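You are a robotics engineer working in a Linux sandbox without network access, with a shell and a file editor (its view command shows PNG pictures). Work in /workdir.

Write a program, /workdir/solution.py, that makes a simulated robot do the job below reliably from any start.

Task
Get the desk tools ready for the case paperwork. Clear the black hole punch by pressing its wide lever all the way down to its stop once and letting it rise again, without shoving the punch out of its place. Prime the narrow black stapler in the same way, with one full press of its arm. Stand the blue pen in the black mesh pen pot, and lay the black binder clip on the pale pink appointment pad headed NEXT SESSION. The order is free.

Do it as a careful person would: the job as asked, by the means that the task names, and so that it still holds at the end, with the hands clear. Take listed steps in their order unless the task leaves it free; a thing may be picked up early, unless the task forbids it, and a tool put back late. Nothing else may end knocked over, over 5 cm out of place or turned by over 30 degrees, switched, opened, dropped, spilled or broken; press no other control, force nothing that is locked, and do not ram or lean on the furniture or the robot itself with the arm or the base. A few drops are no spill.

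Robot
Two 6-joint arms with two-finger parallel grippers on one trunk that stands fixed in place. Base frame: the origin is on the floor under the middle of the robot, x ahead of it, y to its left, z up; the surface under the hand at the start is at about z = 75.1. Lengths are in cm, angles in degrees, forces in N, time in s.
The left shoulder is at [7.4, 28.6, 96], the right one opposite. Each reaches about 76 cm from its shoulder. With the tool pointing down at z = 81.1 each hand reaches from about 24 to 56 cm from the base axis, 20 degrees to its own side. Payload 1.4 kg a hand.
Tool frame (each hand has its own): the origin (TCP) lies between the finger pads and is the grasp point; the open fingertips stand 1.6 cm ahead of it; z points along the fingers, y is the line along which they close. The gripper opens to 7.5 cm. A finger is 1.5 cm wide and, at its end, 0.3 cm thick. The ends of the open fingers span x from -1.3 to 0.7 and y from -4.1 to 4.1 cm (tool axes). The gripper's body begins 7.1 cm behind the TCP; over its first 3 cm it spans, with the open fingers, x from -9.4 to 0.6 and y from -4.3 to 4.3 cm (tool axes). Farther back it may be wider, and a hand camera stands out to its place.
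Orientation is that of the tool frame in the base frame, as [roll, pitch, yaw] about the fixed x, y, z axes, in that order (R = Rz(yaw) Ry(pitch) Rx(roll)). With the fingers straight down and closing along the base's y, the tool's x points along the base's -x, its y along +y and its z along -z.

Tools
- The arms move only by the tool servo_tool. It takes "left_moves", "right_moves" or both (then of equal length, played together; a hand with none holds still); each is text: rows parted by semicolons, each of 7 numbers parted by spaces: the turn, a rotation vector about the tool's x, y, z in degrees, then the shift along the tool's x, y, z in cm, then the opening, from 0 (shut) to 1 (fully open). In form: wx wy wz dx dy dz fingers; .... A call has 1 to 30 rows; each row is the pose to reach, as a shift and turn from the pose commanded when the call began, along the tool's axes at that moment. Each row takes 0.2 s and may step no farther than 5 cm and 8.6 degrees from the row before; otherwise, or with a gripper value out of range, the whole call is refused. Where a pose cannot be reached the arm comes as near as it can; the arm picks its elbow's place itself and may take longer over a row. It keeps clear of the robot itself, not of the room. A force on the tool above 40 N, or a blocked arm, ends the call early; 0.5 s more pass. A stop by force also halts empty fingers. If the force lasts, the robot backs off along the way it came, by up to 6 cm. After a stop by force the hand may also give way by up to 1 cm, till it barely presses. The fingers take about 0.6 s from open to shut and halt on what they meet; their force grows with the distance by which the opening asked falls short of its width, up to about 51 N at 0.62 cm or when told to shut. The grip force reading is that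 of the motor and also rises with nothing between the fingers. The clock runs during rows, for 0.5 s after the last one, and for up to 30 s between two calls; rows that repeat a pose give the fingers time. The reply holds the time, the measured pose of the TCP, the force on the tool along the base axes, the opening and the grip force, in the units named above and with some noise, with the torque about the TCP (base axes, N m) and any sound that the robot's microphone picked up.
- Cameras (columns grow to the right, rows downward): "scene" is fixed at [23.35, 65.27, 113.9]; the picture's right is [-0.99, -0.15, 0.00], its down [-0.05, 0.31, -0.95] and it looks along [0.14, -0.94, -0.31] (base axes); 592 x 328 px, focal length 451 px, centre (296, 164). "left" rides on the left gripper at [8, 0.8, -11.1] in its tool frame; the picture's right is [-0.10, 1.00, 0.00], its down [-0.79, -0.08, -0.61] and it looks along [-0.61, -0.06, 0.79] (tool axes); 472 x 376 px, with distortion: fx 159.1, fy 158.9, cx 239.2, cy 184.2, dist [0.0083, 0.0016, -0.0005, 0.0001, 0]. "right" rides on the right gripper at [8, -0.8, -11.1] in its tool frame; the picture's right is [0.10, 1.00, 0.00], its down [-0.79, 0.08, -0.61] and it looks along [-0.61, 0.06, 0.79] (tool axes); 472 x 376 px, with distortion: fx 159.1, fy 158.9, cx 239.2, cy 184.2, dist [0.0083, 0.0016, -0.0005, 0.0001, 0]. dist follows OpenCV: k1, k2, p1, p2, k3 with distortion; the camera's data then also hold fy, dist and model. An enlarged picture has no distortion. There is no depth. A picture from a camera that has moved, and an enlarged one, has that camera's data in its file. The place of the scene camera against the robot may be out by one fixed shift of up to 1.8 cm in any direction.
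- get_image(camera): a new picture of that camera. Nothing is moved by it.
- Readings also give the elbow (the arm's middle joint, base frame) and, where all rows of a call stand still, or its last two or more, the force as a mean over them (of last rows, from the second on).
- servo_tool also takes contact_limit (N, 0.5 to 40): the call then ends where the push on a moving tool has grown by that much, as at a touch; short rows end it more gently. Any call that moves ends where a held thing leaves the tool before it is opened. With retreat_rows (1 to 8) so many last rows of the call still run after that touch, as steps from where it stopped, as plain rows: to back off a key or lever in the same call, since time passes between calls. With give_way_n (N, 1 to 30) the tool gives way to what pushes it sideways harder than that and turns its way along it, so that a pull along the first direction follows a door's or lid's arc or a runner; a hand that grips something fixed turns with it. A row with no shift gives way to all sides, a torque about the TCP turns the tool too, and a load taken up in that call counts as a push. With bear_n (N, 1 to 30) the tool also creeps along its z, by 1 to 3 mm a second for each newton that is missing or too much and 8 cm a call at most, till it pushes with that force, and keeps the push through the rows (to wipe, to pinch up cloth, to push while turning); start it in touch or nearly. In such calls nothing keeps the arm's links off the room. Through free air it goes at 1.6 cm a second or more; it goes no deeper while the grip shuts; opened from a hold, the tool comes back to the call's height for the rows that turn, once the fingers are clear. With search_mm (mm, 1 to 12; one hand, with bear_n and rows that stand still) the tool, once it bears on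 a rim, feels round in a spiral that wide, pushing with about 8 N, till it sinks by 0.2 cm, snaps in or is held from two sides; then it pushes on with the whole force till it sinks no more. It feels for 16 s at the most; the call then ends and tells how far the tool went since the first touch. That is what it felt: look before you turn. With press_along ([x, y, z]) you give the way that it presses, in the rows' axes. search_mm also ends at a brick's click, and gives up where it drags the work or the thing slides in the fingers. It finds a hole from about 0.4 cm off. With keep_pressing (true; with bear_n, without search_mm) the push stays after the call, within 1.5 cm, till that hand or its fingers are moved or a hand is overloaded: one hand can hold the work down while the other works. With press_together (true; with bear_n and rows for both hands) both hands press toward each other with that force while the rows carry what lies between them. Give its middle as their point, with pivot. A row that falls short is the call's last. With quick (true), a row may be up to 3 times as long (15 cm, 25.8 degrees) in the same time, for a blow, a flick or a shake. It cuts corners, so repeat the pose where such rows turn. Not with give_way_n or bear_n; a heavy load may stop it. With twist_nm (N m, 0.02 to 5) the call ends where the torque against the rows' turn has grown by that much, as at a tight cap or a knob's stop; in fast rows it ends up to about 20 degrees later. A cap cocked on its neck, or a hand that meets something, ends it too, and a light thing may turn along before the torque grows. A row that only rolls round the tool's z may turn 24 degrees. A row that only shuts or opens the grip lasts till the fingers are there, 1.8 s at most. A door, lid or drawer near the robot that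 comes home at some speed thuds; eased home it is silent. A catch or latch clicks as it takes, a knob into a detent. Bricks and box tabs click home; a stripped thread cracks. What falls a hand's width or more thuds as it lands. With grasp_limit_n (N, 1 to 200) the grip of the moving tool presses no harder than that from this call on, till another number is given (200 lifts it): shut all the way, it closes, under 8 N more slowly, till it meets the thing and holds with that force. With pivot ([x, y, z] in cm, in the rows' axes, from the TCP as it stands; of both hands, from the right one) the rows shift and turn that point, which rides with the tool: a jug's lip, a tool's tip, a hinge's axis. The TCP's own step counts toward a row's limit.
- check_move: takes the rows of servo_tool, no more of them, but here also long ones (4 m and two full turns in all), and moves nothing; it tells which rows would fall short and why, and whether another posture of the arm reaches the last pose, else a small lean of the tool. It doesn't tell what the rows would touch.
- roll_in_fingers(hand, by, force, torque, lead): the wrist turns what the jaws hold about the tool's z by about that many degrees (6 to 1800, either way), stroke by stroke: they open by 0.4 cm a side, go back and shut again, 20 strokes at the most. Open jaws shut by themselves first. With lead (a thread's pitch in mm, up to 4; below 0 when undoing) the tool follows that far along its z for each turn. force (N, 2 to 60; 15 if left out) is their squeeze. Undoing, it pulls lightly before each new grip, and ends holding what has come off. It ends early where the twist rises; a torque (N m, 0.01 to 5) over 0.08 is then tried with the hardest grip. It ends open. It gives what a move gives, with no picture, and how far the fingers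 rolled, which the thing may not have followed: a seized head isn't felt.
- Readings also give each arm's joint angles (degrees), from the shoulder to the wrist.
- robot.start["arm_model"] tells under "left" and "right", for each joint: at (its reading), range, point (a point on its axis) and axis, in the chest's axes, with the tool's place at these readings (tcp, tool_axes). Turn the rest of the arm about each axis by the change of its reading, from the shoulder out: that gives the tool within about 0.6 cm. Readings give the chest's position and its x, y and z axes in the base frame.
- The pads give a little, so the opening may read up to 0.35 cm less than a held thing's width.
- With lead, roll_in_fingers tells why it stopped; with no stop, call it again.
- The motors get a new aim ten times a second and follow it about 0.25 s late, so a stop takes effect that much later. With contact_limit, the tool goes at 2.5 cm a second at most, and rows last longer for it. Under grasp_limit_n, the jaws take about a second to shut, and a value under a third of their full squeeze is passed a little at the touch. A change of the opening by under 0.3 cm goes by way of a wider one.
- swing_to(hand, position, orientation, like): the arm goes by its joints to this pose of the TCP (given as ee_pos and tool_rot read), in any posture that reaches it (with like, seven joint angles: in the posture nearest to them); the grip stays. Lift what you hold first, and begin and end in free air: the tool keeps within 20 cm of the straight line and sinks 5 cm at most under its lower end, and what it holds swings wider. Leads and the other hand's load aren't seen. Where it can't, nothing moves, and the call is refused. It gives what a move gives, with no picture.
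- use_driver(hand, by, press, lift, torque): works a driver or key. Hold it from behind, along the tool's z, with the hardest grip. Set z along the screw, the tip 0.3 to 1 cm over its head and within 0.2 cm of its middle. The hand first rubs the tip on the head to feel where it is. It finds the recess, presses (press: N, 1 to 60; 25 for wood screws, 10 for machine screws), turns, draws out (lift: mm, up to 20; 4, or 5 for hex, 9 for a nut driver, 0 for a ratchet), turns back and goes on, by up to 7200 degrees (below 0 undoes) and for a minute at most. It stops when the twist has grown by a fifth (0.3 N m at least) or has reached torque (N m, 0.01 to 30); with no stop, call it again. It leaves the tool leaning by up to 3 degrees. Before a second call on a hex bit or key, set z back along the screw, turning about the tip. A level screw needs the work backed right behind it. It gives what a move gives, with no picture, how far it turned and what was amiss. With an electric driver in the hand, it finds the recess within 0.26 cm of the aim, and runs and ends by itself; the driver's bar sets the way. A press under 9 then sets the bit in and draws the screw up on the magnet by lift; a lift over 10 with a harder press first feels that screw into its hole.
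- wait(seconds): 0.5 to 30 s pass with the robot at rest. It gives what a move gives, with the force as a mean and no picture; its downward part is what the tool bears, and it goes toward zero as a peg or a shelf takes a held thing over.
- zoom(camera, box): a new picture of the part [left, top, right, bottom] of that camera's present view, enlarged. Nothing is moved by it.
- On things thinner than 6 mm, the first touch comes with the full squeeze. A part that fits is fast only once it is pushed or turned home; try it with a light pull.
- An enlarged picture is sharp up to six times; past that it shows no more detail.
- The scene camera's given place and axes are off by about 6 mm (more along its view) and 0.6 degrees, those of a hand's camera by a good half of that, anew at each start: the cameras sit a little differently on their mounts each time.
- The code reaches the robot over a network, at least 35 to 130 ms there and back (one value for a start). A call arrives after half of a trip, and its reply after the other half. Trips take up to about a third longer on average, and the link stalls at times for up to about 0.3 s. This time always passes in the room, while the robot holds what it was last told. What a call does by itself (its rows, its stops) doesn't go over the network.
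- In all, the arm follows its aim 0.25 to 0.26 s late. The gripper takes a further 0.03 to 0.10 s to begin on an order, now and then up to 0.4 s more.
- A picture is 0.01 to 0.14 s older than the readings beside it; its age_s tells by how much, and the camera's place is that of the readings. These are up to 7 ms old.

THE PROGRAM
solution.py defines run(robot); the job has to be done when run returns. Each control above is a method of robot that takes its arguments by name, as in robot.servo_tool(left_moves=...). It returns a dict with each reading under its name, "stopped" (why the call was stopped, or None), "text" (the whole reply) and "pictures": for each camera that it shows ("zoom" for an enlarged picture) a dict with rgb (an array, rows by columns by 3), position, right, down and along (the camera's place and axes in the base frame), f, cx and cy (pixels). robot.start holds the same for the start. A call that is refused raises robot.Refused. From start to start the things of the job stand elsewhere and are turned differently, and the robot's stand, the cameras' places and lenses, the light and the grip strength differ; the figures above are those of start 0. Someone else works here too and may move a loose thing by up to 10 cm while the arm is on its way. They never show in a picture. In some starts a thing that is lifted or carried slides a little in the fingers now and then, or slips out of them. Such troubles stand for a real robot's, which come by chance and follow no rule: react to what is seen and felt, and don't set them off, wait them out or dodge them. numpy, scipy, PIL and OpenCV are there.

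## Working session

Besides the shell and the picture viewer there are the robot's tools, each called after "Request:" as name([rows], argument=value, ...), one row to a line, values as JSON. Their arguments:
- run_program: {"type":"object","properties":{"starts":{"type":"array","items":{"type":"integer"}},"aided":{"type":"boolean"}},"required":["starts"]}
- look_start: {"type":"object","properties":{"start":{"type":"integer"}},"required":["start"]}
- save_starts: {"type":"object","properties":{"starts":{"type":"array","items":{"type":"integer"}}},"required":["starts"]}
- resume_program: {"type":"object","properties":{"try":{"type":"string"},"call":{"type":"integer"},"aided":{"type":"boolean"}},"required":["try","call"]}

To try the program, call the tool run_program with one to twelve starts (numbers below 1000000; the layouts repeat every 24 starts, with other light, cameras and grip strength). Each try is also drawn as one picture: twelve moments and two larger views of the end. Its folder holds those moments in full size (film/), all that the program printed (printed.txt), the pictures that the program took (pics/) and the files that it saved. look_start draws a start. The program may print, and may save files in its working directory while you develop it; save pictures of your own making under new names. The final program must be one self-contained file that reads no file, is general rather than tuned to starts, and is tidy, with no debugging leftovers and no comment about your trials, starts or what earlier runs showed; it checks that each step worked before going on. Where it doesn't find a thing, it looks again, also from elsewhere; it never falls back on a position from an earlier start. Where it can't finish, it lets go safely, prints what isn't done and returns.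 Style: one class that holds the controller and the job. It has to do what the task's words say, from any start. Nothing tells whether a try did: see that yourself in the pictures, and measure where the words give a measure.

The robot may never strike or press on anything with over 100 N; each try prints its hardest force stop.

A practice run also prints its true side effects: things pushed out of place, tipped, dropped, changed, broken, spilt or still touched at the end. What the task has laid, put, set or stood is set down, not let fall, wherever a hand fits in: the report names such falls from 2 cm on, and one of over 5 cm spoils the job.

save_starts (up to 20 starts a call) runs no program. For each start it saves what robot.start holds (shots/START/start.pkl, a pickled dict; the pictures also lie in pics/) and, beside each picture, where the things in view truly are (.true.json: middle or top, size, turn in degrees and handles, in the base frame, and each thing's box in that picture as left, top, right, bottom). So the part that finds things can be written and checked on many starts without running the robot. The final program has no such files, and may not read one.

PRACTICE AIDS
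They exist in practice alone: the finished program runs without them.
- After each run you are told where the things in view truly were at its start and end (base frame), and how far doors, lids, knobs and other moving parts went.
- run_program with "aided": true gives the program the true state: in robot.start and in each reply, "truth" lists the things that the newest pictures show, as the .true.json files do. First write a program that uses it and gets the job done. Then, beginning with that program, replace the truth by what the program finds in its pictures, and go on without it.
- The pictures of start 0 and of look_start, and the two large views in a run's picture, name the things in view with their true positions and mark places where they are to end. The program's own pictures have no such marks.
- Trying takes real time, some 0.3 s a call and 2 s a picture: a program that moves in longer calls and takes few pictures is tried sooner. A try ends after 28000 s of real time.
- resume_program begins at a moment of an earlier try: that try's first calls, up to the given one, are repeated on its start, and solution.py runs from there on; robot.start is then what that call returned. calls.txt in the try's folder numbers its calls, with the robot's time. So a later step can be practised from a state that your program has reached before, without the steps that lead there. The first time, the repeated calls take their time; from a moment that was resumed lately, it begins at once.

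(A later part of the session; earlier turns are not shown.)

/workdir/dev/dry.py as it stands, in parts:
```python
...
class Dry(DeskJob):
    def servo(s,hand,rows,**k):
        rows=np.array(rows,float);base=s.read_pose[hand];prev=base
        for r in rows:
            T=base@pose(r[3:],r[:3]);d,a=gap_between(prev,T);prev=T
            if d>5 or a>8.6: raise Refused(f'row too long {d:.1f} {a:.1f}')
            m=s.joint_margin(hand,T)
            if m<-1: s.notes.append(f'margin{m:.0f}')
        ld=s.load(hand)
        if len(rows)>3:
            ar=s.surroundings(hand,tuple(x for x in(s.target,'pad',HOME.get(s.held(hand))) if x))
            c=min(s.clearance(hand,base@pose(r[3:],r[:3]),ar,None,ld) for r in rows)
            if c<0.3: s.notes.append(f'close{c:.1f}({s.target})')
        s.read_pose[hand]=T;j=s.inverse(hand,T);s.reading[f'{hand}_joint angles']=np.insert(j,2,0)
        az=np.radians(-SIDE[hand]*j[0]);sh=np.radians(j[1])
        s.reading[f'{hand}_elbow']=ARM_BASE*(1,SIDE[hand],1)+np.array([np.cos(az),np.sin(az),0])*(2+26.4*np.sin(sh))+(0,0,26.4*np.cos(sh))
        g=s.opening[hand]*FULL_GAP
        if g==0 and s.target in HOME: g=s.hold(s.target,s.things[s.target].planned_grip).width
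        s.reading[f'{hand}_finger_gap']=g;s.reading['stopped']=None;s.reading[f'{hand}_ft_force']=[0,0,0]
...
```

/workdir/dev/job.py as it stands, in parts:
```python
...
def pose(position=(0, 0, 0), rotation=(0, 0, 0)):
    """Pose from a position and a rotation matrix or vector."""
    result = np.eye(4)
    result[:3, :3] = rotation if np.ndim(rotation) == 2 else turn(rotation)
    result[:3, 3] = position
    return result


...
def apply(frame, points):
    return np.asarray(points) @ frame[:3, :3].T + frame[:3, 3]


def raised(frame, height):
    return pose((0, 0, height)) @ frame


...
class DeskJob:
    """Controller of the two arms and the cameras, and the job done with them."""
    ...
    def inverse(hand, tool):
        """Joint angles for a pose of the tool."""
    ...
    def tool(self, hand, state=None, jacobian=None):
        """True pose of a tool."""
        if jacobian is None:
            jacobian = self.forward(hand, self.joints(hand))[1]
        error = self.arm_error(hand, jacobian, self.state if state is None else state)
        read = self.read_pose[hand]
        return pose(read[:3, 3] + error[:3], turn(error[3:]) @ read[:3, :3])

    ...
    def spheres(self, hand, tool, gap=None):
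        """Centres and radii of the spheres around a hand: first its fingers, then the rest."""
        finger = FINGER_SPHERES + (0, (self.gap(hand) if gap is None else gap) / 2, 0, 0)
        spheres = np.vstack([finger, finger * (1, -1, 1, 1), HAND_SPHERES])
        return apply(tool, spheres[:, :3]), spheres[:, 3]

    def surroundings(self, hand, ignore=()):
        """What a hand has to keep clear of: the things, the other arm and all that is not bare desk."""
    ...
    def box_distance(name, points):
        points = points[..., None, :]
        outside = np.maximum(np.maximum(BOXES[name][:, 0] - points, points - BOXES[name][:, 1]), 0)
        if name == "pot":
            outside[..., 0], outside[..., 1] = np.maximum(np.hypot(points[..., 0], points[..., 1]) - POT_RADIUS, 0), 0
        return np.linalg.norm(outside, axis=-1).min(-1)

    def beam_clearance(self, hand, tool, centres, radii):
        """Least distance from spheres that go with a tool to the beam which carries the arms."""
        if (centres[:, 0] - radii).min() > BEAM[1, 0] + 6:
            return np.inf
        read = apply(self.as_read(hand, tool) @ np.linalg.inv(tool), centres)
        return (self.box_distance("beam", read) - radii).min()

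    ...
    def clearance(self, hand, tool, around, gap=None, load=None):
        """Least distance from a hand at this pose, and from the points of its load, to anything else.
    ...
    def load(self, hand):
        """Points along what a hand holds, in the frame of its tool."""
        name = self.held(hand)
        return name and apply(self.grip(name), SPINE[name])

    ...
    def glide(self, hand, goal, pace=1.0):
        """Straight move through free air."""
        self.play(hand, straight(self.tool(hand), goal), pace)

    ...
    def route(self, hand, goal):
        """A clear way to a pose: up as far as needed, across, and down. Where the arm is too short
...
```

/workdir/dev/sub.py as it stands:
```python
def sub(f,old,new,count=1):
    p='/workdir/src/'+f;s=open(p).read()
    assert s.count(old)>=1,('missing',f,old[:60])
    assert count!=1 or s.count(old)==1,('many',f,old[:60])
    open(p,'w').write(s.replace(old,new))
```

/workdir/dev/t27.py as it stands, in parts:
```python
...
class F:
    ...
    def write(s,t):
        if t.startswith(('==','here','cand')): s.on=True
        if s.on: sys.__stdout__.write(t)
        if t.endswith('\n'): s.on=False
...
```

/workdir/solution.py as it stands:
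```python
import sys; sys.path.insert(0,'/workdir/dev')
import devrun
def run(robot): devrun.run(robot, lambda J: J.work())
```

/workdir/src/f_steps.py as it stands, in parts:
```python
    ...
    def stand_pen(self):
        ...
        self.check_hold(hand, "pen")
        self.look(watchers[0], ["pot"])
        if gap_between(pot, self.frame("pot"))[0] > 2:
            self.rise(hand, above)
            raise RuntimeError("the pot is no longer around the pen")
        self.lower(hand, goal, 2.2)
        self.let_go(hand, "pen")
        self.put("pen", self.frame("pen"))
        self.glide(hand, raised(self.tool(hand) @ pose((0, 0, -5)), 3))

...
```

```bash
cd /workdir/dev; python3 - <<'EOF'
s=open('dry.py').read()
s=s.replace("""            c=min(s.clearance(hand,base@pose(r[3:],r[:3]),ar,None,ld) for r in rows)
            if c<0.3: s.notes.append(f'close{c:.1f}({s.target})')""","""            c,Tc=min(((s.clearance(hand,base@pose(r[3:],r[:3]),ar,None,ld),base@pose(r[3:],r[:3])) for r in rows),key=first)
            if c<0.3:
                cen,rad=s.spheres(hand,Tc);who={n:(s.box_distance(n,apply(into,cen))-rad).min() for n,into in ar.boxes.items()};who['arm']=((np.linalg.norm(cen[:,None]-ar.centres,axis=2)-ar.radii).min(1)-rad).min();who['beam']=s.beam_clearance(hand,Tc,cen,rad)
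                w=min(who,key=who.get)
                s.notes.append(f'close{c:.1f}({s.target},{hand},{w} {who[w]:.1f},'+'<'.join(f.name for f in traceback.extract_stack()[-2:-6:-1])+f'{Tc[:3,3].round()})')""")
open('dry.py','w').write(s)
EOF
OMP_NUM_THREADS=1 python3 dry.py -- 150 77 53 105 203 2 | cut -c1-300; tail -n 2 /tmp/a.txt /tmp/b.txt; awk '{for(i=1;i<=NF;i++) if($i ~ /^[0-9]+s$/ && $i+0>30) print}' /tmp/a.txt /tmp/b.txt
```

```text
150 L6 pen->[ 50.  12. -61.] 3s close-2.4(pen,left,pot 2.2,play<glide<stand_pen<deliver[64. 13. 88.]) 
77 L5 pen->[54. 14. 24.] 3s close-1.6(pen,left,pot 1.7,play<glide<stand_pen<deliver[67.  7. 87.]) 
53 L5 pot->[ 65.   1. -27.] 3s close-1.2(pen,left,pot 2.2,play<glide<stand_pen<deliver[65.  1. 88.]) 
105 L9 pen->[  58.   25. -131.] 3s close-0.6(pen,left,pot 1.5,play<glide<stand_pen<deliver[51. 15. 87.]) 
203 L11 pen->[54. 19. 23.] 3s close-0.4(pen,left,pot 4.2,play<glide<stand_pen<deliver[56.  8. 90.]) 
2 L2  3s close0.0(pen,right,punch 0.0,play<glide<stand_pen<deliver[52.  3. 90.]) 
==> /tmp/a.txt <==
105 L9 pen->[  58.   25. -131.] 3s close-0.6(pen) 
106 L10 pen->[  33.    4. -157.] 4s  

==> /tmp/b.txt <==
203 L11 pen->[54. 19. 23.] 4s close-0.4(pen) 
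204 L12 clip->[ 30.  -0. 156.] 9s aside(pen,l) 
61 L13 clip->[ 49.   9. -23.] 64s aside(clip,l) 
85 L13 clip->[ 50.   5. -45.] 59s aside(clip,l) 
133 L13 pen->[53. 19. 68.] 68s aside(clip,l) 
157 L13 pen->[58. 10. 72.] 68s aside(clip,l) 
```

```bash
cd /workdir/dev; python3 - <<'EOF'
from sub import sub
sub('f_steps.py','self.glide(hand, raised(self.tool(hand) @ pose((0, 0, -5)), 3))','self.glide(hand, raised(self.tool(hand) @ pose((0, 0, -4.5)), 5))')
s=open('dry.py').read()
s=s.replace("                s.notes.append(f'close{c:.1f}","                if who[w]<0.3 or ld is not None: s.notes.append(f'close{c:.1f}")
open('dry.py','w').write(s)
EOF
bash build.sh
cat > t41.py <<'EOF'
import pickle
from devrun import *
d,hand,goal=pickle.load(open('/tmp/st249.pkl','rb'));J=DeskJob.__new__(DeskJob);J.__dict__.update(d)
ar=J.surroundings(hand);ld=J.load(hand)
for T in J.route(hand,goal)[::3]: print(T[:3,3],J.inverse(hand,T).round(),'%.1f'%J.clearance(hand,T,ar,None,ld))
EOF
OMP_NUM_THREADS=1 python3 t41.py
(OMP_NUM_THREADS=1 timeout 540 python3 dry.py 224 324 > /tmp/a.txt 2>&1 & OMP_NUM_THREADS=1 timeout 540 python3 dry.py 324 424 > /tmp/b.txt 2>&1; wait); cat /tmp/a.txt /tmp/b.txt | wc -l; cat /tmp/a.txt /tmp/b.txt | grep -i "trouble\|close\|margin\|few\|error\|not done" | cut -c1-300
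```

```text
[58.47 19.55 83.73] [ 2. 65. 42. 59. 67. 34.] 2.8
[58.47 19.55 86.15] [ 2. 65. 37. 65. 67. 34.] 2.8
[58.78 19.51 88.43] [ 2. 62. 38. 64. 67. 34.] 3.9
[58.   17.63 89.29] [ 4. 59. 40. 64. 68. 37.] 3.5
[56.55 14.93 89.42] [ 7. 57. 43. 64. 70. 40.] 3.1
[54.94 12.36 89.53] [11. 55. 47. 64. 71. 44.] 3.2
[53.18  9.96 89.62] [14. 53. 50. 64. 73. 47.] 3.5
[51.28  7.71 89.69] [17. 51. 53. 64. 74. 51.] 4.2
[49.26  5.65 89.74] [21. 49. 56. 64. 75. 55.] 4.4
[47.13  3.77 89.77] [24. 47. 59. 63. 77. 58.] 4.6
[44.91  2.07 89.78] [27. 45. 63. 63. 78. 62.] 4.4
[42.61  0.58 89.76] [30. 43. 66. 63. 80. 65.] 4.5
[40.26 -0.71 89.72] [34. 41. 69. 63. 81. 69.] 4.7
[37.87 -1.79 89.66] [37. 39. 72. 63. 83. 72.] 4.5
[35.45 -2.67 89.58] [40. 37. 76. 63. 84. 76.] 4.7
[33.03 -3.35 89.47] [44. 35. 79. 63. 86. 80.] 5.3
[30.63 -3.82 89.35] [47. 33. 82. 63. 87. 83.] 6.1
[28.25 -4.09 89.21] [50. 31. 85. 63. 89. 87.] 7.3
[25.93 -4.17 89.05] [54. 29. 88. 63. 90. 90.] 8.6
[25.93 -4.17 86.48] [54. 31. 92. 57. 90. 90.] 7.3
150
237 L21 pot->[  68.    8. -116.] 4s fewviews 
373 L13 pen->[59. 11. 76.] 65s aside(clip,l) aside(pen,l) Trouble: held like this, the pen cannot get to the pot.x1
381 L21 pot->[  69.    4. -122.] 4s fewviews 
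```

```bash
cd /workdir; awk 'length>120' dev/job.py | wc -l; cp dev/job.py solution.py
```

```text
0
```

Request:
run_program(starts=[273,297,264,266,268,270,272,274,276,278,280,282], aided=false)

```text
start 273: the program ran to its end; ended at 341 s after 193 calls; force stops 0; side effects: none; picture: runs/022_start273/film.png
truly, at the start (base frame, cm): hole punch lever middle [46.6, -2.1, 80.9], turned to -0.0 degrees (shut 0.0, open 16.0); stapler arm middle [33.7, -11.6, 79.2], turned to -0.0 degrees (shut 0.0, open 9.0); pen middle [62.9, 20.9, 75.6], turned -150.0 degrees; binder clip middle [36.1, 6.0, 75.9], turned -178.0 degrees; appointment pad middle [64.1, -7.0, 75.5], turned -32.0 degrees; stapler middle [33.8, -11.5, 76.7], turned -135.0 degrees; pen pot middle [49.9, 14.3, 80.0], turned -19.0 degrees; hole punch middle [47.4, -2.8, 77.0], turned -135.0 degrees; green tapping pad middle [30.4, -37.5, 79.4], slid to -0.0 (shut 0.0, open 0.6); yellow tapping pad middle [25.5, -42.4, 79.4], slid to -0.0 (shut 0.0, open 0.6); counter pointer middle [33.5, -43.9, 78.9], turned to 0.0 degrees (shut 0.0, open 243.0); tap counter middle [28.3, -45.3, 76.9], turned -135.0 degrees
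truly, at the end (base frame, cm): hole punch lever middle [46.7, -2.1, 80.9], turned to -0.0 degrees (shut 0.0, open 16.0); stapler arm middle [33.7, -11.5, 79.2], turned to -0.0 degrees (shut 0.0, open 9.0); pen middle [50.4, 14.3, 81.4], turned 171.0 degrees; pen pot top [49.9, 14.3, 75.5], turned -19.0 degrees; binder clip middle [64.0, -7.3, 76.8], turned 112.0 degrees; appointment pad middle [64.2, -7.0, 75.5], turned -32.0 degrees; yellow tapping pad middle [25.5, -42.4, 79.4], slid to -0.0 (shut 0.0, open 0.6); green tapping pad middle [30.4, -37.5, 79.4], slid to -0.0 (shut 0.0, open 0.6); counter pointer middle [33.5, -43.9, 78.9], turned to 0.0 degrees (shut 0.0, open 243.0); red tapping pad middle [20.5, -47.4, 79.4], slid to -0.0 (shut 0.0, open 0.6); zero button middle [26.5, -51.0, 79.3], slid to -0.0 (shut 0.0, open 0.6); tap counter middle [28.3, -45.3, 76.9], turned -135.0 degrees; dial middle [13.8, -55.5, 79.9], turned to 0.0 degrees (shut 0.0, open 355.0); kitchen timer middle [13.8, -55.5, 76.8], turned -135.0 degrees; metronome catch middle [43.7, -57.0, 77.9], slid to 2.8 (shut 0.0, open 2.8); index card middle [29.0, -61.5, 75.2], turned -133.0 degrees
truly, parts that move: hole punch lever turns from 0 (shut) to 16 (open) degrees: -0 at the start, -0 to 16 on the way, -0 at the end; stapler arm turns from 0 (shut) to 9 (open) degrees: -0 at the start, -0 to 9 on the way, -0 at the end; green tapping pad slides from 0 (shut) to 6 (open) mm: -0 at the start, -0 to -0 on the way, -0 at the end; yellow tapping pad slides from 0 (shut) to 6 (open) mm: -0 at the start, -0 to -0 on the way, -0 at the end; counter pointer turns from 0 (shut) to 243 (open) degrees: 0 at the start, 0 to 0 on the way, 0 at the end; top desk drawer slides from 0 (shut) to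 400 (open) mm: 0 at the start, 0 to 0 on the way, 0 at the end; metronome catch slides from 0 (shut) to 28 (open) mm: 28 at the start, 28 to 28 on the way, 28 at the end; ink pad lid turns from 0 (shut) to 180 (open) degrees: 180 at the start, 180 to 180 on the way, 180 at the end

start 297: the program ran to its end; ended at 389 s after 218 calls; force stops 0; side effects: none; picture: runs/022_start297/film.png
truly, at the start (base frame, cm): hole punch lever middle [46.6, -2.1, 80.9], turned to -0.0 degrees (shut 0.0, open 16.0); stapler arm middle [33.7, -11.6, 79.2], turned to -0.0 degrees (shut 0.0, open 9.0); pen middle [62.9, 20.9, 75.6], turned -150.0 degrees; pen pot top [49.9, 14.3, 75.5], turned -19.0 degrees; binder clip middle [36.1, 6.0, 75.9], turned -178.0 degrees; appointment pad middle [64.1, -7.0, 75.5], turned -32.0 degrees; stapler middle [33.8, -11.5, 76.7], turned -135.0 degrees; pen pot middle [49.9, 14.3, 80.0], turned -19.0 degrees; hole punch middle [47.4, -2.8, 77.0], turned -135.0 degrees; green tapping pad middle [30.4, -37.5, 79.4], slid to -0.0 (shut 0.0, open 0.6); yellow tapping pad middle [25.5, -42.4, 79.4], slid to -0.0 (shut 0.0, open 0.6); counter pointer middle [33.5, -43.9, 78.9], turned to 0.0 degrees (shut 0.0, open 243.0); tap counter middle [28.3, -45.3, 76.9], turned -135.0 degrees
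truly, at the end (base frame, cm): hole punch lever middle [46.7, -2.1, 80.9], turned to -0.0 degrees (shut 0.0, open 16.0); stapler arm middle [33.7, -11.6, 79.2], turned to -0.0 degrees (shut 0.0, open 9.0); pen middle [50.3, 14.1, 81.3], turned 160.0 degrees; pen pot top [49.9, 14.2, 75.5], turned -18.0 degrees; binder clip middle [63.8, -7.8, 76.8], turned 114.0 degrees; appointment pad middle [64.2, -7.0, 75.5], turned -32.0 degrees; yellow tapping pad middle [25.5, -42.4, 79.4], slid to -0.0 (shut 0.0, open 0.6); green tapping pad middle [30.4, -37.5, 79.4], slid to -0.0 (shut 0.0, open 0.6); counter pointer middle [33.5, -43.9, 78.9], turned to 0.0 degrees (shut 0.0, open 243.0); red tapping pad middle [20.5, -47.4, 79.4], slid to -0.0 (shut 0.0, open 0.6); zero button middle [26.5, -51.0, 79.3], slid to -0.0 (shut 0.0, open 0.6); tap counter middle [28.3, -45.3, 76.9], turned -135.0 degrees; dial middle [13.8, -55.5, 79.9], turned to 0.0 degrees (shut 0.0, open 355.0); kitchen timer middle [13.8, -55.5, 76.8], turned -135.0 degrees; index card middle [29.0, -61.5, 75.2], turned -133.0 degrees; hourglass middle [55.9, -46.0, 81.3], turned -135.0 degrees
truly, parts that move: hole punch lever turns from 0 (shut) to 16 (open) degrees: -0 at the start, -0 to 16 on the way, -0 at the end; stapler arm turns from 0 (shut) to 9 (open) degrees: -0 at the start, -0 to 9 on the way, -0 at the end; green tapping pad slides from 0 (shut) to 6 (open) mm: -0 at the start, -0 to -0 on the way, -0 at the end; yellow tapping pad slides from 0 (shut) to 6 (open) mm: -0 at the start, -0 to -0 on the way, -0 at the end; counter pointer turns from 0 (shut) to 243 (open) degrees: 0 at the start, 0 to 0 on the way, 0 at the end; top desk drawer slides from 0 (shut) to 400 (open) mm: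 0 at the start, 0 to 0 on the way, 0 at the end; red tapping pad slides from 0 (shut) to 6 (open) mm: -0 at the start, -0 to -0 on the way, -0 at the end; zero button slides from 0 (shut) to 6 (open) mm: -0 at the start, -0 to -0 on the way, -0 at the end
Trouble: the pen is not in the left hand.
Trouble: the pen is not in the left hand.
Trouble: no hand can take the pen to the pot.

start 264: the program ran to its end; ended at 223 s after 141 calls; force stops 0; side effects: none; picture: runs/022_start264/film.png
truly, at the start (base frame, cm): hole punch lever middle [38.4, -10.3, 80.9], turned to -0.0 degrees (shut 0.0, open 16.0); stapler arm middle [25.5, -19.8, 79.2], turned to -0.0 degrees (shut 0.0, open 9.0); pen middle [48.2, 6.7, 75.6], turned -143.0 degrees; pen pot top [55.6, -0.1, 75.5], turned 147.0 degrees; binder clip middle [18.8, -7.5, 75.9], turned 132.0 degrees; appointment pad middle [53.5, -21.8, 75.5], turned -147.0 degrees; stapler middle [25.6, -19.7, 76.7], turned -135.0 degrees; hole punch middle [39.2, -11.0, 77.0], turned -135.0 degrees; green tapping pad middle [30.4, -37.5, 79.4], slid to -0.0 (shut 0.0, open 0.6); yellow tapping pad middle [25.5, -42.4, 79.4], slid to -0.0 (shut 0.0, open 0.6); counter pointer middle [33.5, -43.9, 78.9], turned to 0.0 degrees (shut 0.0, open 243.0); tap counter middle [28.3, -45.3, 76.9], turned -135.0 degrees; red tapping pad middle [20.5, -47.4, 79.4], slid to -0.0 (shut 0.0, open 0.6); ink pad middle [57.0, -34.0, 75.7], turned -135.0 degrees; pen pot middle [55.6, -0.1, 80.0], turned 147.0 degrees; zero button middle [26.5, -51.0, 79.3], slid to -0.0 (shut 0.0, open 0.6)
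truly, at the end (base frame, cm): hole punch lever middle [38.5, -10.3, 80.9], turned to -0.0 degrees (shut 0.0, open 16.0); stapler arm middle [25.5, -19.8, 79.2], turned to -0.0 degrees (shut 0.0, open 9.0); pen middle [56.1, -0.2, 81.3], turned 147.0 degrees; pen pot top [55.7, -0.1, 75.5], turned 147.0 degrees; binder clip middle [52.8, -21.6, 76.8], turned 102.0 degrees; appointment pad middle [53.5, -21.8, 75.5], turned -147.0 degrees; yellow tapping pad middle [25.5, -42.4, 79.4], slid to -0.0 (shut 0.0, open 0.6); green tapping pad middle [30.4, -37.5, 79.4], slid to -0.0 (shut 0.0, open 0.6); counter pointer middle [33.5, -43.9, 78.9], turned to 0.0 degrees (shut 0.0, open 243.0); red tapping pad middle [20.5, -47.4, 79.4], slid to -0.0 (shut 0.0, open 0.6); zero button middle [26.5, -51.0, 79.3], slid to -0.0 (shut 0.0, open 0.6); tap counter middle [28.3, -45.3, 76.9], turned -135.0 degrees; metronome weight middle [46.1, -57.4, 89.8], slid to -0.0 (shut -3.0, open 2.8); dial middle [13.8, -55.5, 79.9], turned to 0.0 degrees (shut 0.0, open 355.0); kitchen timer middle [13.8, -55.5, 76.8], turned -135.0 degrees; stapler middle [25.6, -19.7, 76.7], turned -135.0 degrees
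truly, parts that move: hole punch lever turns from 0 (shut) to 16 (open) degrees: -0 at the start, -0 to 16 on the way, -0 at the end; stapler arm turns from 0 (shut) to 9 (open) degrees: -0 at the start, -0 to 9 on the way, -0 at the end; green tapping pad slides from 0 (shut) to 6 (open) mm: -0 at the start, -0 to -0 on the way, -0 at the end; yellow tapping pad slides from 0 (shut) to 6 (open) mm: -0 at the start, -0 to -0 on the way, -0 at the end; counter pointer turns from 0 (shut) to 243 (open) degrees: 0 at the start, 0 to 0 on the way, 0 at the end; red tapping pad slides from 0 (shut) to 6 (open) mm: -0 at the start, -0 to -0 on the way, -0 at the end; zero button slides from 0 (shut) to 6 (open) mm: -0 at the start, -0 to -0 on the way, -0 at the end; ink pad lid turns from 0 (shut) to 180 (open) degrees: 180 at the start, 180 to 180 on the way, 180 at the end

start 266: the program ran to its end; ended at 263 s after 160 calls; force stops 0; side effects: none; picture: runs/022_start266/film.png
truly, at the start (base frame, cm): hole punch lever middle [38.7, -10.0, 80.9], turned to -0.0 degrees (shut 0.0, open 16.0); stapler arm middle [25.8, -19.5, 79.2], turned to -0.0 degrees (shut 0.0, open 9.0); pen middle [33.5, 6.2, 75.6], turned -88.0 degrees; pen pot top [54.2, 4.7, 75.5], turned -18.0 degrees; binder clip middle [22.1, -6.4, 75.9], turned -140.0 degrees; appointment pad middle [53.7, -18.6, 75.5], turned 141.0 degrees; stapler middle [25.9, -19.4, 76.7], turned -135.0 degrees; green tapping pad middle [30.4, -37.5, 79.4], slid to -0.0 (shut 0.0, open 0.6); hole punch middle [39.5, -10.7, 77.0], turned -135.0 degrees; yellow tapping pad middle [25.5, -42.4, 79.4], slid to -0.0 (shut 0.0, open 0.6); counter pointer middle [33.5, -43.9, 78.9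], turned to 0.0 degrees (shut 0.0, open 243.0); tap counter middle [28.3, -45.3, 76.9], turned -135.0 degrees; pen pot middle [54.2, 4.7, 80.0], turned -18.0 degrees; red tapping pad middle [20.5, -47.4, 79.4], slid to -0.0 (shut 0.0, open 0.6); ink pad middle [57.2, -33.8, 75.7], turned -135.0 degrees; zero button middle [26.5, -51.0, 79.3], slid to -0.0 (shut 0.0, open 0.6)
truly, at the end (base frame, cm): hole punch lever middle [38.7, -10.0, 80.9], turned to -0.0 degrees (shut 0.0, open 16.0); stapler arm middle [25.8, -19.5, 79.2], turned to -0.0 degrees (shut 0.0, open 9.0); pen middle [54.5, 5.2, 81.3], turned -138.0 degrees; pen pot top [54.2, 4.7, 75.5], turned -18.0 degrees; binder clip middle [53.7, -18.5, 76.8], turned 104.0 degrees; appointment pad middle [53.6, -18.6, 75.5], turned 141.0 degrees; yellow tapping pad middle [25.5, -42.4, 79.4], slid to -0.0 (shut 0.0, open 0.6); green tapping pad middle [30.4, -37.5, 79.4], slid to -0.0 (shut 0.0, open 0.6); counter pointer middle [33.5, -43.9, 78.9], turned to 0.0 degrees (shut 0.0, open 243.0); red tapping pad middle [20.5, -47.4, 79.4], slid to -0.0 (shut 0.0, open 0.6); zero button middle [26.5, -51.0, 79.3], slid to -0.0 (shut 0.0, open 0.6); tap counter middle [28.3, -45.3, 76.9], turned -135.0 degrees; metronome weight middle [46.1, -57.4, 89.8], slid to -0.0 (shut -3.0, open 2.8); dial middle [13.8, -55.5, 79.9], turned to 0.0 degrees (shut 0.0, open 355.0); kitchen timer middle [13.8, -55.5, 76.8], turned -135.0 degrees; metronome catch middle [43.7, -57.0, 77.9], slid to 2.8 (shut 0.0, open 2.8)
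truly, parts that move: hole punch lever turns from 0 (shut) to 16 (open) degrees: -0 at the start, -0 to 16 on the way, -0 at the end; stapler arm turns from 0 (shut) to 9 (open) degrees: -0 at the start, -0 to 9 on the way, -0 at the end; green tapping pad slides from 0 (shut) to 6 (open) mm: -0 at the start, -0 to -0 on the way, -0 at the end; yellow tapping pad slides from 0 (shut) to 6 (open) mm: -0 at the start, -0 to -0 on the way, -0 at the end; counter pointer turns from 0 (shut) to 243 (open) degrees: 0 at the start, 0 to 0 on the way, 0 at the end; red tapping pad slides from 0 (shut) to 6 (open) mm: -0 at the start, -0 to -0 on the way, -0 at the end; zero button slides from 0 (shut) to 6 (open) mm: -0 at the start, -0 to -0 on the way, -0 at the end; ink pad lid turns from 0 (shut) to 180 (open) degrees: 180 at the start, 180 to 180 on the way, 180 at the end
Trouble: no hand can take the clip to the pad.

start 268: the program ran to its end; ended at 271 s after 170 calls; force stops 0; side effects: none; picture: runs/022_start268/film.png
truly, at the start (base frame, cm): hole punch lever middle [42.3, -5.9, 80.9], turned to -0.0 degrees (shut 0.0, open 16.0); stapler arm middle [29.3, -15.4, 79.2], turned to -0.0 degrees (shut 0.0, open 9.0); pen middle [53.8, 4.9, 75.6], turned 129.0 degrees; pen pot top [61.9, 9.9, 75.5], turned 131.0 degrees; binder clip middle [39.9, 8.3, 75.9], turned 132.0 degrees; appointment pad middle [62.4, -9.3, 75.5], turned -68.0 degrees; stapler middle [29.4, -15.3, 76.7], turned -135.0 degrees; hole punch middle [43.0, -6.6, 77.0], turned -135.0 degrees; green tapping pad middle [33.9, -41.0, 79.4], slid to -0.0 (shut 0.0, open 0.6); pen pot middle [61.9, 9.9, 80.0], turned 131.0 degrees; yellow tapping pad middle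 [29.0, -46.0, 79.4], slid to -0.0 (shut 0.0, open 0.6); ink pad middle [60.8, -29.7, 75.7], turned -135.0 degrees; counter pointer middle [37.0, -47.4, 78.9], turned to 0.0 degrees (shut 0.0, open 243.0); tap counter middle [31.8, -48.8, 76.9], turned -135.0 degrees; red tapping pad middle [24.0, -50.9, 79.4], slid to -0.0 (shut 0.0, open 0.6)
truly, at the end (base frame, cm): hole punch lever middle [42.3, -5.9, 80.9], turned to -0.0 degrees (shut 0.0, open 16.0); stapler arm middle [29.3, -15.4, 79.2], turned to -0.0 degrees (shut 0.0, open 9.0); pen middle [63.6, 11.3, 82.1], turned 39.0 degrees; pen pot top [62.0, 9.9, 75.5], turned 131.0 degrees; binder clip middle [61.5, -9.8, 76.8], turned 111.0 degrees; appointment pad middle [62.4, -9.3, 75.5], turned -68.0 degrees; green tapping pad middle [33.9, -41.0, 79.4], slid to -0.0 (shut 0.0, open 0.6); yellow tapping pad middle [29.0, -46.0, 79.4], slid to -0.0 (shut 0.0, open 0.6); counter pointer middle [37.0, -47.4, 78.9], turned to 0.0 degrees (shut 0.0, open 243.0); red tapping pad middle [24.0, -50.9, 79.4], slid to -0.0 (shut 0.0, open 0.6); tap counter middle [31.8, -48.8, 76.9], turned -135.0 degrees; zero button middle [30.1, -54.5, 79.3], slid to -0.0 (shut 0.0, open 0.6); dial middle [17.3, -59.0, 79.9], turned to 0.0 degrees (shut 0.0, open 355.0); metronome weight middle [49.6, -61.0, 89.8], slid to -0.0 (shut -3.0, open 2.8); kitchen timer middle [17.3, -59.0, 76.8], turned -135.0 degrees; stapler middle [29.4, -15.3, 76.7], turned -135.0 degrees
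truly, parts that move: hole punch lever turns from 0 (shut) to 16 (open) degrees: -0 at the start, -0 to 16 on the way, -0 at the end; stapler arm turns from 0 (shut) to 9 (open) degrees: -0 at the start, -0 to 9 on the way, -0 at the end; green tapping pad slides from 0 (shut) to 6 (open) mm: -0 at the start, -0 to -0 on the way, -0 at the end; yellow tapping pad slides from 0 (shut) to 6 (open) mm: -0 at the start, -0 to -0 on the way, -0 at the end; counter pointer turns from 0 (shut) to 243 (open) degrees: 0 at the start, 0 to 0 on the way, 0 at the end; red tapping pad slides from 0 (shut) to 6 (open) mm: -0 at the start, -0 to -0 on the way, -0 at the end; top desk drawer slides from 0 (shut) to 400 (open) mm: 0 at the start, 0 to 0 on the way, 0 at the end; zero button slides from 0 (shut) to 6 (open) mm: -0 at the start, -0 to -0 on the way, -0 at the end
Trouble: the right hand met something on its way down.

start 270: the program ran to its end; ended at 301 s after 162 calls; force stops 0; side effects: none; picture: runs/022_start270/film.png
truly, at the start (base frame, cm): hole punch lever middle [46.4, -2.3, 80.9], turned to -0.0 degrees (shut 0.0, open 16.0); stapler arm middle [33.5, -11.8, 79.2], turned to -0.0 degrees (shut 0.0, open 9.0); pen middle [53.1, 20.2, 75.6], turned -77.0 degrees; pen pot top [64.8, 12.3, 75.5], turned -34.0 degrees; binder clip middle [34.3, 5.3, 75.9], turned -156.0 degrees; appointment pad middle [65.3, -6.6, 75.5], turned -19.0 degrees; stapler middle [33.6, -11.7, 76.7], turned -135.0 degrees; hole punch middle [47.2, -3.0, 77.0], turned -135.0 degrees; green tapping pad middle [30.4, -37.5, 79.4], slid to -0.0 (shut 0.0, open 0.6); yellow tapping pad middle [25.5, -42.4, 79.4], slid to -0.0 (shut 0.0, open 0.6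); counter pointer middle [33.5, -43.9, 78.9], turned to 0.0 degrees (shut 0.0, open 243.0); tap counter middle [28.3, -45.2, 76.9], turned -135.0 degrees; pen pot middle [64.8, 12.3, 80.0], turned -34.0 degrees; ink pad middle [65.0, -26.0, 75.7], turned -135.0 degrees
truly, at the end (base frame, cm): hole punch lever middle [46.5, -2.3, 80.9], turned to -0.0 degrees (shut 0.0, open 16.0); stapler arm middle [33.5, -11.8, 79.2], turned to -0.0 degrees (shut 0.0, open 9.0); pen middle [65.4, 12.6, 81.3], turned 172.0 degrees; pen pot top [64.8, 12.3, 75.5], turned -34.0 degrees; binder clip middle [64.5, -7.6, 76.8], turned 112.0 degrees; appointment pad middle [65.2, -6.6, 75.5], turned -19.0 degrees; yellow tapping pad middle [25.5, -42.4, 79.4], slid to -0.0 (shut 0.0, open 0.6); green tapping pad middle [30.4, -37.5, 79.4], slid to -0.0 (shut 0.0, open 0.6); counter pointer middle [33.5, -43.9, 78.9], turned to 0.0 degrees (shut 0.0, open 243.0); red tapping pad middle [20.5, -47.4, 79.4], slid to -0.0 (shut 0.0, open 0.6); zero button middle [26.5, -51.0, 79.3], slid to -0.0 (shut 0.0, open 0.6); tap counter middle [28.3, -45.2, 76.9], turned -135.0 degrees; dial middle [13.8, -55.5, 79.9], turned to 0.0 degrees (shut 0.0, open 355.0); kitchen timer middle [13.8, -55.5, 76.8], turned -135.0 degrees; index card middle [29.0, -61.5, 75.2], turned -133.0 degrees; hourglass middle [55.9, -46.0, 81.3], turned -135.0 degrees
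truly, parts that move: hole punch lever turns from 0 (shut) to 16 (open) degrees: -0 at the start, -0 to 16 on the way, -0 at the end; stapler arm turns from 0 (shut) to 9 (open) degrees: -0 at the start, -0 to 9 on the way, -0 at the end; green tapping pad slides from 0 (shut) to 6 (open) mm: -0 at the start, -0 to -0 on the way, -0 at the end; yellow tapping pad slides from 0 (shut) to 6 (open) mm: -0 at the start, -0 to -0 on the way, -0 at the end; counter pointer turns from 0 (shut) to 243 (open) degrees: 0 at the start, 0 to 0 on the way, 0 at the end; top desk drawer slides from 0 (shut) to 400 (open) mm: 0 at the start, 0 to 0 on the way, 0 at the end; red tapping pad slides from 0 (shut) to 6 (open) mm: -0 at the start, -0 to -0 on the way, -0 at the end; zero button slides from 0 (shut) to 6 (open) mm: -0 at the start, -0 to -0 on the way, -0 at the end
Trouble: the left hand is held up (stopped in row 10 (left hand): the held thing left the tool; the commanded pose is now the measured one).

start 272: the program ran to its end; ended at 280 s after 166 calls; force stops 0; side effects: none; picture: runs/022_start272/film.png
truly, at the start (base frame, cm): hole punch lever middle [39.6, -2.1, 80.9], turned to -0.0 degrees (shut 0.0, open 16.0); stapler arm middle [26.6, -11.5, 79.2], turned to -0.0 degrees (shut 0.0, open 9.0); pen middle [33.9, 14.4, 75.6], turned 86.0 degrees; pen pot top [51.7, 7.9, 75.5], turned -132.0 degrees; binder clip middle [27.2, 0.1, 75.9], turned -73.0 degrees; appointment pad middle [50.1, -14.4, 75.5], turned -147.0 degrees; stapler middle [26.7, -11.4, 76.7], turned -135.0 degrees; green tapping pad middle [30.4, -30.4, 79.4], slid to -0.0 (shut 0.0, open 0.6); hole punch middle [40.3, -2.8, 77.0], turned -135.0 degrees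; yellow tapping pad middle [25.5, -35.4, 79.4], slid to -0.0 (shut 0.0, open 0.6); pen pot middle [51.7, 7.9, 80.0], turned -132.0 degrees; counter pointer middle [33.5, -36.8, 78.9], turned to 0.0 degrees (shut 0.0, open 243.0); tap counter middle [28.3, -38.2, 76.9], turned -135.0 degrees; red tapping pad middle [20.5, -40.3, 79.4], slid to -0.0 (shut 0.0, open 0.6); zero button middle [26.5, -43.9, 79.3], slid to -0.0 (shut 0.0, open 0.6); ink pad middle [58.1, -25.8, 75.7], turned -135.0 degrees
truly, at the end (base frame, cm): hole punch lever middle [39.6, -2.1, 80.9], turned to -0.0 degrees (shut 0.0, open 16.0); stapler arm middle [26.6, -11.5, 79.2], turned to -0.0 degrees (shut 0.0, open 9.0); pen middle [51.4, 8.7, 81.3], turned -122.0 degrees; pen pot top [51.7, 7.9, 75.5], turned -132.0 degrees; binder clip middle [50.3, -14.1, 76.8], turned -71.0 degrees; appointment pad middle [50.1, -14.4, 75.5], turned -147.0 degrees; zero button middle [26.5, -43.9, 79.3], slid to -0.0 (shut 0.0, open 0.6); yellow tapping pad middle [25.5, -35.4, 79.4], slid to -0.0 (shut 0.0, open 0.6); red tapping pad middle [20.5, -40.3, 79.4], slid to -0.0 (shut 0.0, open 0.6); counter pointer middle [33.5, -36.8, 78.9], turned to 0.0 degrees (shut 0.0, open 243.0); tap counter middle [28.3, -38.2, 76.9], turned -135.0 degrees; green tapping pad middle [30.4, -30.4, 79.4], slid to -0.0 (shut 0.0, open 0.6); metronome weight middle [46.1, -50.3, 89.8], slid to -0.0 (shut -3.0, open 2.8); dial middle [13.8, -48.4, 79.9], turned to 0.0 degrees (shut 0.0, open 355.0); kitchen timer middle [13.8, -48.4, 76.8], turned -135.0 degrees; index card middle [29.0, -54.4, 75.2], turned -133.0 degrees
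truly, parts that move: hole punch lever turns from 0 (shut) to 16 (open) degrees: -0 at the start, -0 to 16 on the way, -0 at the end; stapler arm turns from 0 (shut) to 9 (open) degrees: -0 at the start, -0 to 9 on the way, -0 at the end; green tapping pad slides from 0 (shut) to 6 (open) mm: -0 at the start, -0 to -0 on the way, -0 at the end; yellow tapping pad slides from 0 (shut) to 6 (open) mm: -0 at the start, -0 to -0 on the way, -0 at the end; counter pointer turns from 0 (shut) to 243 (open) degrees: 0 at the start, 0 to 0 on the way, 0 at the end; red tapping pad slides from 0 (shut) to 6 (open) mm: -0 at the start, -0 to -0 on the way, -0 at the end; zero button slides from 0 (shut) to 6 (open) mm: -0 at the start, -0 to -0 on the way, -0 at the end; metronome catch slides from 0 (shut) to 28 (open) mm: 28 at the start, 28 to 28 on the way, 28 at the end
Trouble: the left hand is held up (stopped in row 30 (left hand): the held thing left the tool; the commanded pose is now the measured one).

start 274: the program ran to its end; ended at 218 s after 133 calls; force stops 0; side effects: none; picture: runs/022_start274/film.png
truly, at the start (base frame, cm): hole punch lever middle [38.8, -9.9, 80.9], turned to -0.0 degrees (shut 0.0, open 16.0); stapler arm middle [25.9, -19.4, 79.2], turned to -0.0 degrees (shut 0.0, open 9.0); pen middle [30.3, -2.0, 75.6], turned -135.0 degrees; pen pot top [53.2, 2.1, 75.5], turned -111.0 degrees; binder clip middle [31.0, -7.0, 75.9], turned -40.0 degrees; appointment pad middle [42.6, -29.6, 75.5], turned -27.0 degrees; green tapping pad middle [30.4, -37.5, 79.4], slid to -0.0 (shut 0.0, open 0.6); stapler middle [26.0, -19.3, 76.7], turned -135.0 degrees; hole punch middle [39.5, -10.7, 77.0], turned -135.0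 degrees; yellow tapping pad middle [25.5, -42.4, 79.4], slid to -0.0 (shut 0.0, open 0.6); counter pointer middle [33.5, -43.9, 78.9], turned to 0.0 degrees (shut 0.0, open 243.0); tap counter middle [28.3, -45.2, 76.9], turned -135.0 degrees; red tapping pad middle [20.5, -47.4, 79.4], slid to -0.0 (shut 0.0, open 0.6); pen pot middle [53.2, 2.1, 80.0], turned -111.0 degrees; zero button middle [26.5, -51.0, 79.3], slid to -0.0 (shut 0.0, open 0.6); ink pad middle [57.3, -33.7, 75.7], turned -135.0 degrees
truly, at the end (base frame, cm): hole punch lever middle [38.8, -9.9, 80.9], turned to -0.0 degrees (shut 0.0, open 16.0); stapler arm middle [25.9, -19.4, 79.2], turned to -0.0 degrees (shut 0.0, open 9.0); pen middle [54.9, 1.1, 82.2], turned 144.0 degrees; pen pot top [53.3, 2.0, 75.5], turned -111.0 degrees; binder clip middle [42.8, -29.9, 76.8], turned -91.0 degrees; appointment pad middle [42.6, -29.6, 75.5], turned -27.0 degrees; yellow tapping pad middle [25.5, -42.4, 79.4], slid to -0.0 (shut 0.0, open 0.6); green tapping pad middle [30.4, -37.5, 79.4], slid to -0.0 (shut 0.0, open 0.6); counter pointer middle [33.5, -43.9, 78.9], turned to 0.0 degrees (shut 0.0, open 243.0); red tapping pad middle [20.5, -47.4, 79.4], slid to -0.0 (shut 0.0, open 0.6); zero button middle [26.5, -51.0, 79.3], slid to -0.0 (shut 0.0, open 0.6); tap counter middle [28.3, -45.2, 76.9], turned -135.0 degrees; metronome weight middle [46.1, -57.4, 89.8], slid to -0.0 (shut -3.0, open 2.8); dial middle [13.8, -55.5, 79.9], turned to 0.0 degrees (shut 0.0, open 355.0); kitchen timer middle [13.8, -55.5, 76.8], turned -135.0 degrees; stapler middle [26.0, -19.3, 76.7], turned -135.0 degrees
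truly, parts that move: hole punch lever turns from 0 (shut) to 16 (open) degrees: -0 at the start, -0 to 16 on the way, -0 at the end; stapler arm turns from 0 (shut) to 9 (open) degrees: -0 at the start, -0 to 9 on the way, -0 at the end; green tapping pad slides from 0 (shut) to 6 (open) mm: -0 at the start, -0 to -0 on the way, -0 at the end; yellow tapping pad slides from 0 (shut) to 6 (open) mm: -0 at the start, -0 to -0 on the way, -0 at the end; counter pointer turns from 0 (shut) to 243 (open) degrees: 0 at the start, 0 to 0 on the way, 0 at the end; red tapping pad slides from 0 (shut) to 6 (open) mm: -0 at the start, -0 to -0 on the way, -0 at the end; zero button slides from 0 (shut) to 6 (open) mm: -0 at the start, -0 to -0 on the way, -0 at the end; ink pad lid turns from 0 (shut) to 180 (open) degrees: 180 at the start, 180 to 180 on the way, 180 at the end

start 276: the program ran to its end; ended at 263 s after 151 calls; force stops 0; side effects: none; picture: runs/022_start276/film.png
truly, at the start (base frame, cm): hole punch lever middle [39.0, -2.7, 80.9], turned to -0.0 degrees (shut 0.0, open 16.0); stapler arm middle [26.1, -12.1, 79.2], turned to -0.0 degrees (shut 0.0, open 9.0); pen middle [47.7, 11.0, 75.6], turned 169.0 degrees; pen pot top [63.6, 13.5, 75.5], turned 137.0 degrees; binder clip middle [32.7, 5.8, 75.9], turned 44.0 degrees; appointment pad middle [54.4, -11.6, 75.5], turned 146.0 degrees; stapler middle [26.2, -12.0, 76.7], turned -135.0 degrees; hole punch middle [39.7, -3.4, 77.0], turned -135.0 degrees; green tapping pad middle [30.4, -37.5, 79.4], slid to -0.0 (shut 0.0, open 0.6); yellow tapping pad middle [25.5, -42.4, 79.4], slid to -0.0 (shut 0.0, open 0.6); counter pointer middle [33.5, -43.9, 78.9], turned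 to 0.0 degrees (shut 0.0, open 243.0); ink pad middle [57.5, -26.4, 75.7], turned -135.0 degrees; tap counter middle [28.3, -45.2, 76.9], turned -135.0 degrees; pen pot middle [63.6, 13.5, 80.0], turned 137.0 degrees; ink pad lid middle [62.7, -31.6, 75.3], turned to 180.0 degrees (shut 0.0, open 180.0)
truly, at the end (base frame, cm): hole punch lever middle [39.0, -2.6, 80.9], turned to -0.0 degrees (shut 0.0, open 16.0); stapler arm middle [26.1, -12.1, 79.2], turned to -0.0 degrees (shut 0.0, open 9.0); pen middle [64.1, 13.5, 81.2], turned 167.0 degrees; pen pot top [63.6, 13.5, 75.5], turned 137.0 degrees; binder clip middle [54.8, -11.5, 76.8], turned -70.0 degrees; appointment pad middle [54.4, -11.6, 75.5], turned 146.0 degrees; yellow tapping pad middle [25.5, -42.4, 79.4], slid to -0.0 (shut 0.0, open 0.6); green tapping pad middle [30.4, -37.5, 79.4], slid to -0.0 (shut 0.0, open 0.6); counter pointer middle [33.5, -43.9, 78.9], turned to 0.0 degrees (shut 0.0, open 243.0); red tapping pad middle [20.5, -47.4, 79.4], slid to -0.0 (shut 0.0, open 0.6); zero button middle [26.5, -51.0, 79.3], slid to -0.0 (shut 0.0, open 0.6); tap counter middle [28.3, -45.2, 76.9], turned -135.0 degrees; dial middle [13.8, -55.5, 79.9], turned to 0.0 degrees (shut 0.0, open 355.0); kitchen timer middle [13.8, -55.5, 76.8], turned -135.0 degrees; index card middle [29.0, -61.5, 75.2], turned -133.0 degrees; hourglass middle [55.9, -46.0, 81.3], turned -135.0 degrees
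truly, parts that move: hole punch lever turns from 0 (shut) to 16 (open) degrees: -0 at the start, -0 to 16 on the way, -0 at the end; stapler arm turns from 0 (shut) to 9 (open) degrees: -0 at the start, -0 to 9 on the way, -0 at the end; green tapping pad slides from 0 (shut) to 6 (open) mm: -0 at the start, -0 to -0 on the way, -0 at the end; yellow tapping pad slides from 0 (shut) to 6 (open) mm: -0 at the start, -0 to -0 on the way, -0 at the end; counter pointer turns from 0 (shut) to 243 (open) degrees: 0 at the start, 0 to 0 on the way, 0 at the end; ink pad lid turns from 0 (shut) to 180 (open) degrees: 180 at the start, 180 to 180 on the way, 180 at the end; top desk drawer slides from 0 (shut) to 400 (open) mm: 0 at the start, 0 to 0 on the way, 0 at the end; red tapping pad slides from 0 (shut) to 6 (open) mm: -0 at the start, -0 to -0 on the way, -0 at the end

start 278: the program ran to its end; ended at 237 s after 148 calls; force stops 0; side effects: none; picture: runs/022_start278/film.png
truly, at the start (base frame, cm): hole punch lever middle [39.3, -9.4, 80.9], turned to -0.0 degrees (shut 0.0, open 16.0); stapler arm middle [26.3, -18.9, 79.2], turned to -0.0 degrees (shut 0.0, open 9.0); pen middle [33.9, 5.7, 75.6], turned -29.0 degrees; pen pot top [50.1, 9.4, 75.5], turned 177.0 degrees; binder clip middle [29.1, -5.6, 75.9], turned -160.0 degrees; appointment pad middle [59.1, -14.0, 75.5], turned 39.0 degrees; stapler middle [26.4, -18.8, 76.7], turned -135.0 degrees; green tapping pad middle [30.4, -37.5, 79.4], slid to -0.0 (shut 0.0, open 0.6); hole punch middle [40.0, -10.2, 77.0], turned -135.0 degrees; yellow tapping pad middle [25.5, -42.4, 79.4], slid to -0.0 (shut 0.0, open 0.6); counter pointer middle [33.5, -43.9, 78.9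], turned to 0.0 degrees (shut 0.0, open 243.0); tap counter middle [28.3, -45.3, 76.9], turned -135.0 degrees; pen pot middle [50.1, 9.4, 80.0], turned 177.0 degrees; red tapping pad middle [20.5, -47.4, 79.4], slid to -0.0 (shut 0.0, open 0.6); zero button middle [26.5, -51.0, 79.3], slid to -0.0 (shut 0.0, open 0.6); ink pad middle [57.8, -33.2, 75.7], turned -135.0 degrees
truly, at the end (base frame, cm): hole punch lever middle [39.3, -9.4, 80.9], turned to -0.0 degrees (shut 0.0, open 16.0); stapler arm middle [26.4, -18.9, 79.2], turned to -0.0 degrees (shut 0.0, open 9.0); pen middle [50.3, 9.9, 81.4], turned -135.0 degrees; pen pot top [50.1, 9.4, 75.5], turned 177.0 degrees; binder clip middle [58.9, -14.7, 76.8], turned 107.0 degrees; appointment pad middle [59.1, -14.0, 75.5], turned 39.0 degrees; yellow tapping pad middle [25.5, -42.4, 79.4], slid to -0.0 (shut 0.0, open 0.6); green tapping pad middle [30.4, -37.5, 79.4], slid to -0.0 (shut 0.0, open 0.6); counter pointer middle [33.5, -43.9, 78.9], turned to 0.0 degrees (shut 0.0, open 243.0); red tapping pad middle [20.5, -47.4, 79.4], slid to -0.0 (shut 0.0, open 0.6); zero button middle [26.5, -51.0, 79.3], slid to -0.0 (shut 0.0, open 0.6); tap counter middle [28.3, -45.3, 76.9], turned -135.0 degrees; dial middle [13.8, -55.5, 79.9], turned to 0.0 degrees (shut 0.0, open 355.0); kitchen timer middle [13.8, -55.5, 76.8], turned -135.0 degrees; metronome catch middle [43.7, -57.0, 77.9], slid to 2.8 (shut 0.0, open 2.8); index card middle [29.0, -61.5, 75.2], turned -133.0 degrees
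truly, parts that move: hole punch lever turns from 0 (shut) to 16 (open) degrees: -0 at the start, -0 to 16 on the way, -0 at the end; stapler arm turns from 0 (shut) to 9 (open) degrees: -0 at the start, -0 to 9 on the way, -0 at the end; green tapping pad slides from 0 (shut) to 6 (open) mm: -0 at the start, -0 to -0 on the way, -0 at the end; yellow tapping pad slides from 0 (shut) to 6 (open) mm: -0 at the start, -0 to -0 on the way, -0 at the end; counter pointer turns from 0 (shut) to 243 (open) degrees: 0 at the start, 0 to 0 on the way, 0 at the end; red tapping pad slides from 0 (shut) to 6 (open) mm: -0 at the start, -0 to -0 on the way, -0 at the end; zero button slides from 0 (shut) to 6 (open) mm: -0 at the start, -0 to -0 on the way, -0 at the end; metronome weight slides from -30 (shut) to 28 (open) mm: -0 at the start, -0 to -0 on the way, -0 at the end

start 280: the program ran to its end; ended at 297 s after 169 calls; force stops 0; side effects: none; picture: runs/022_start280/film.png
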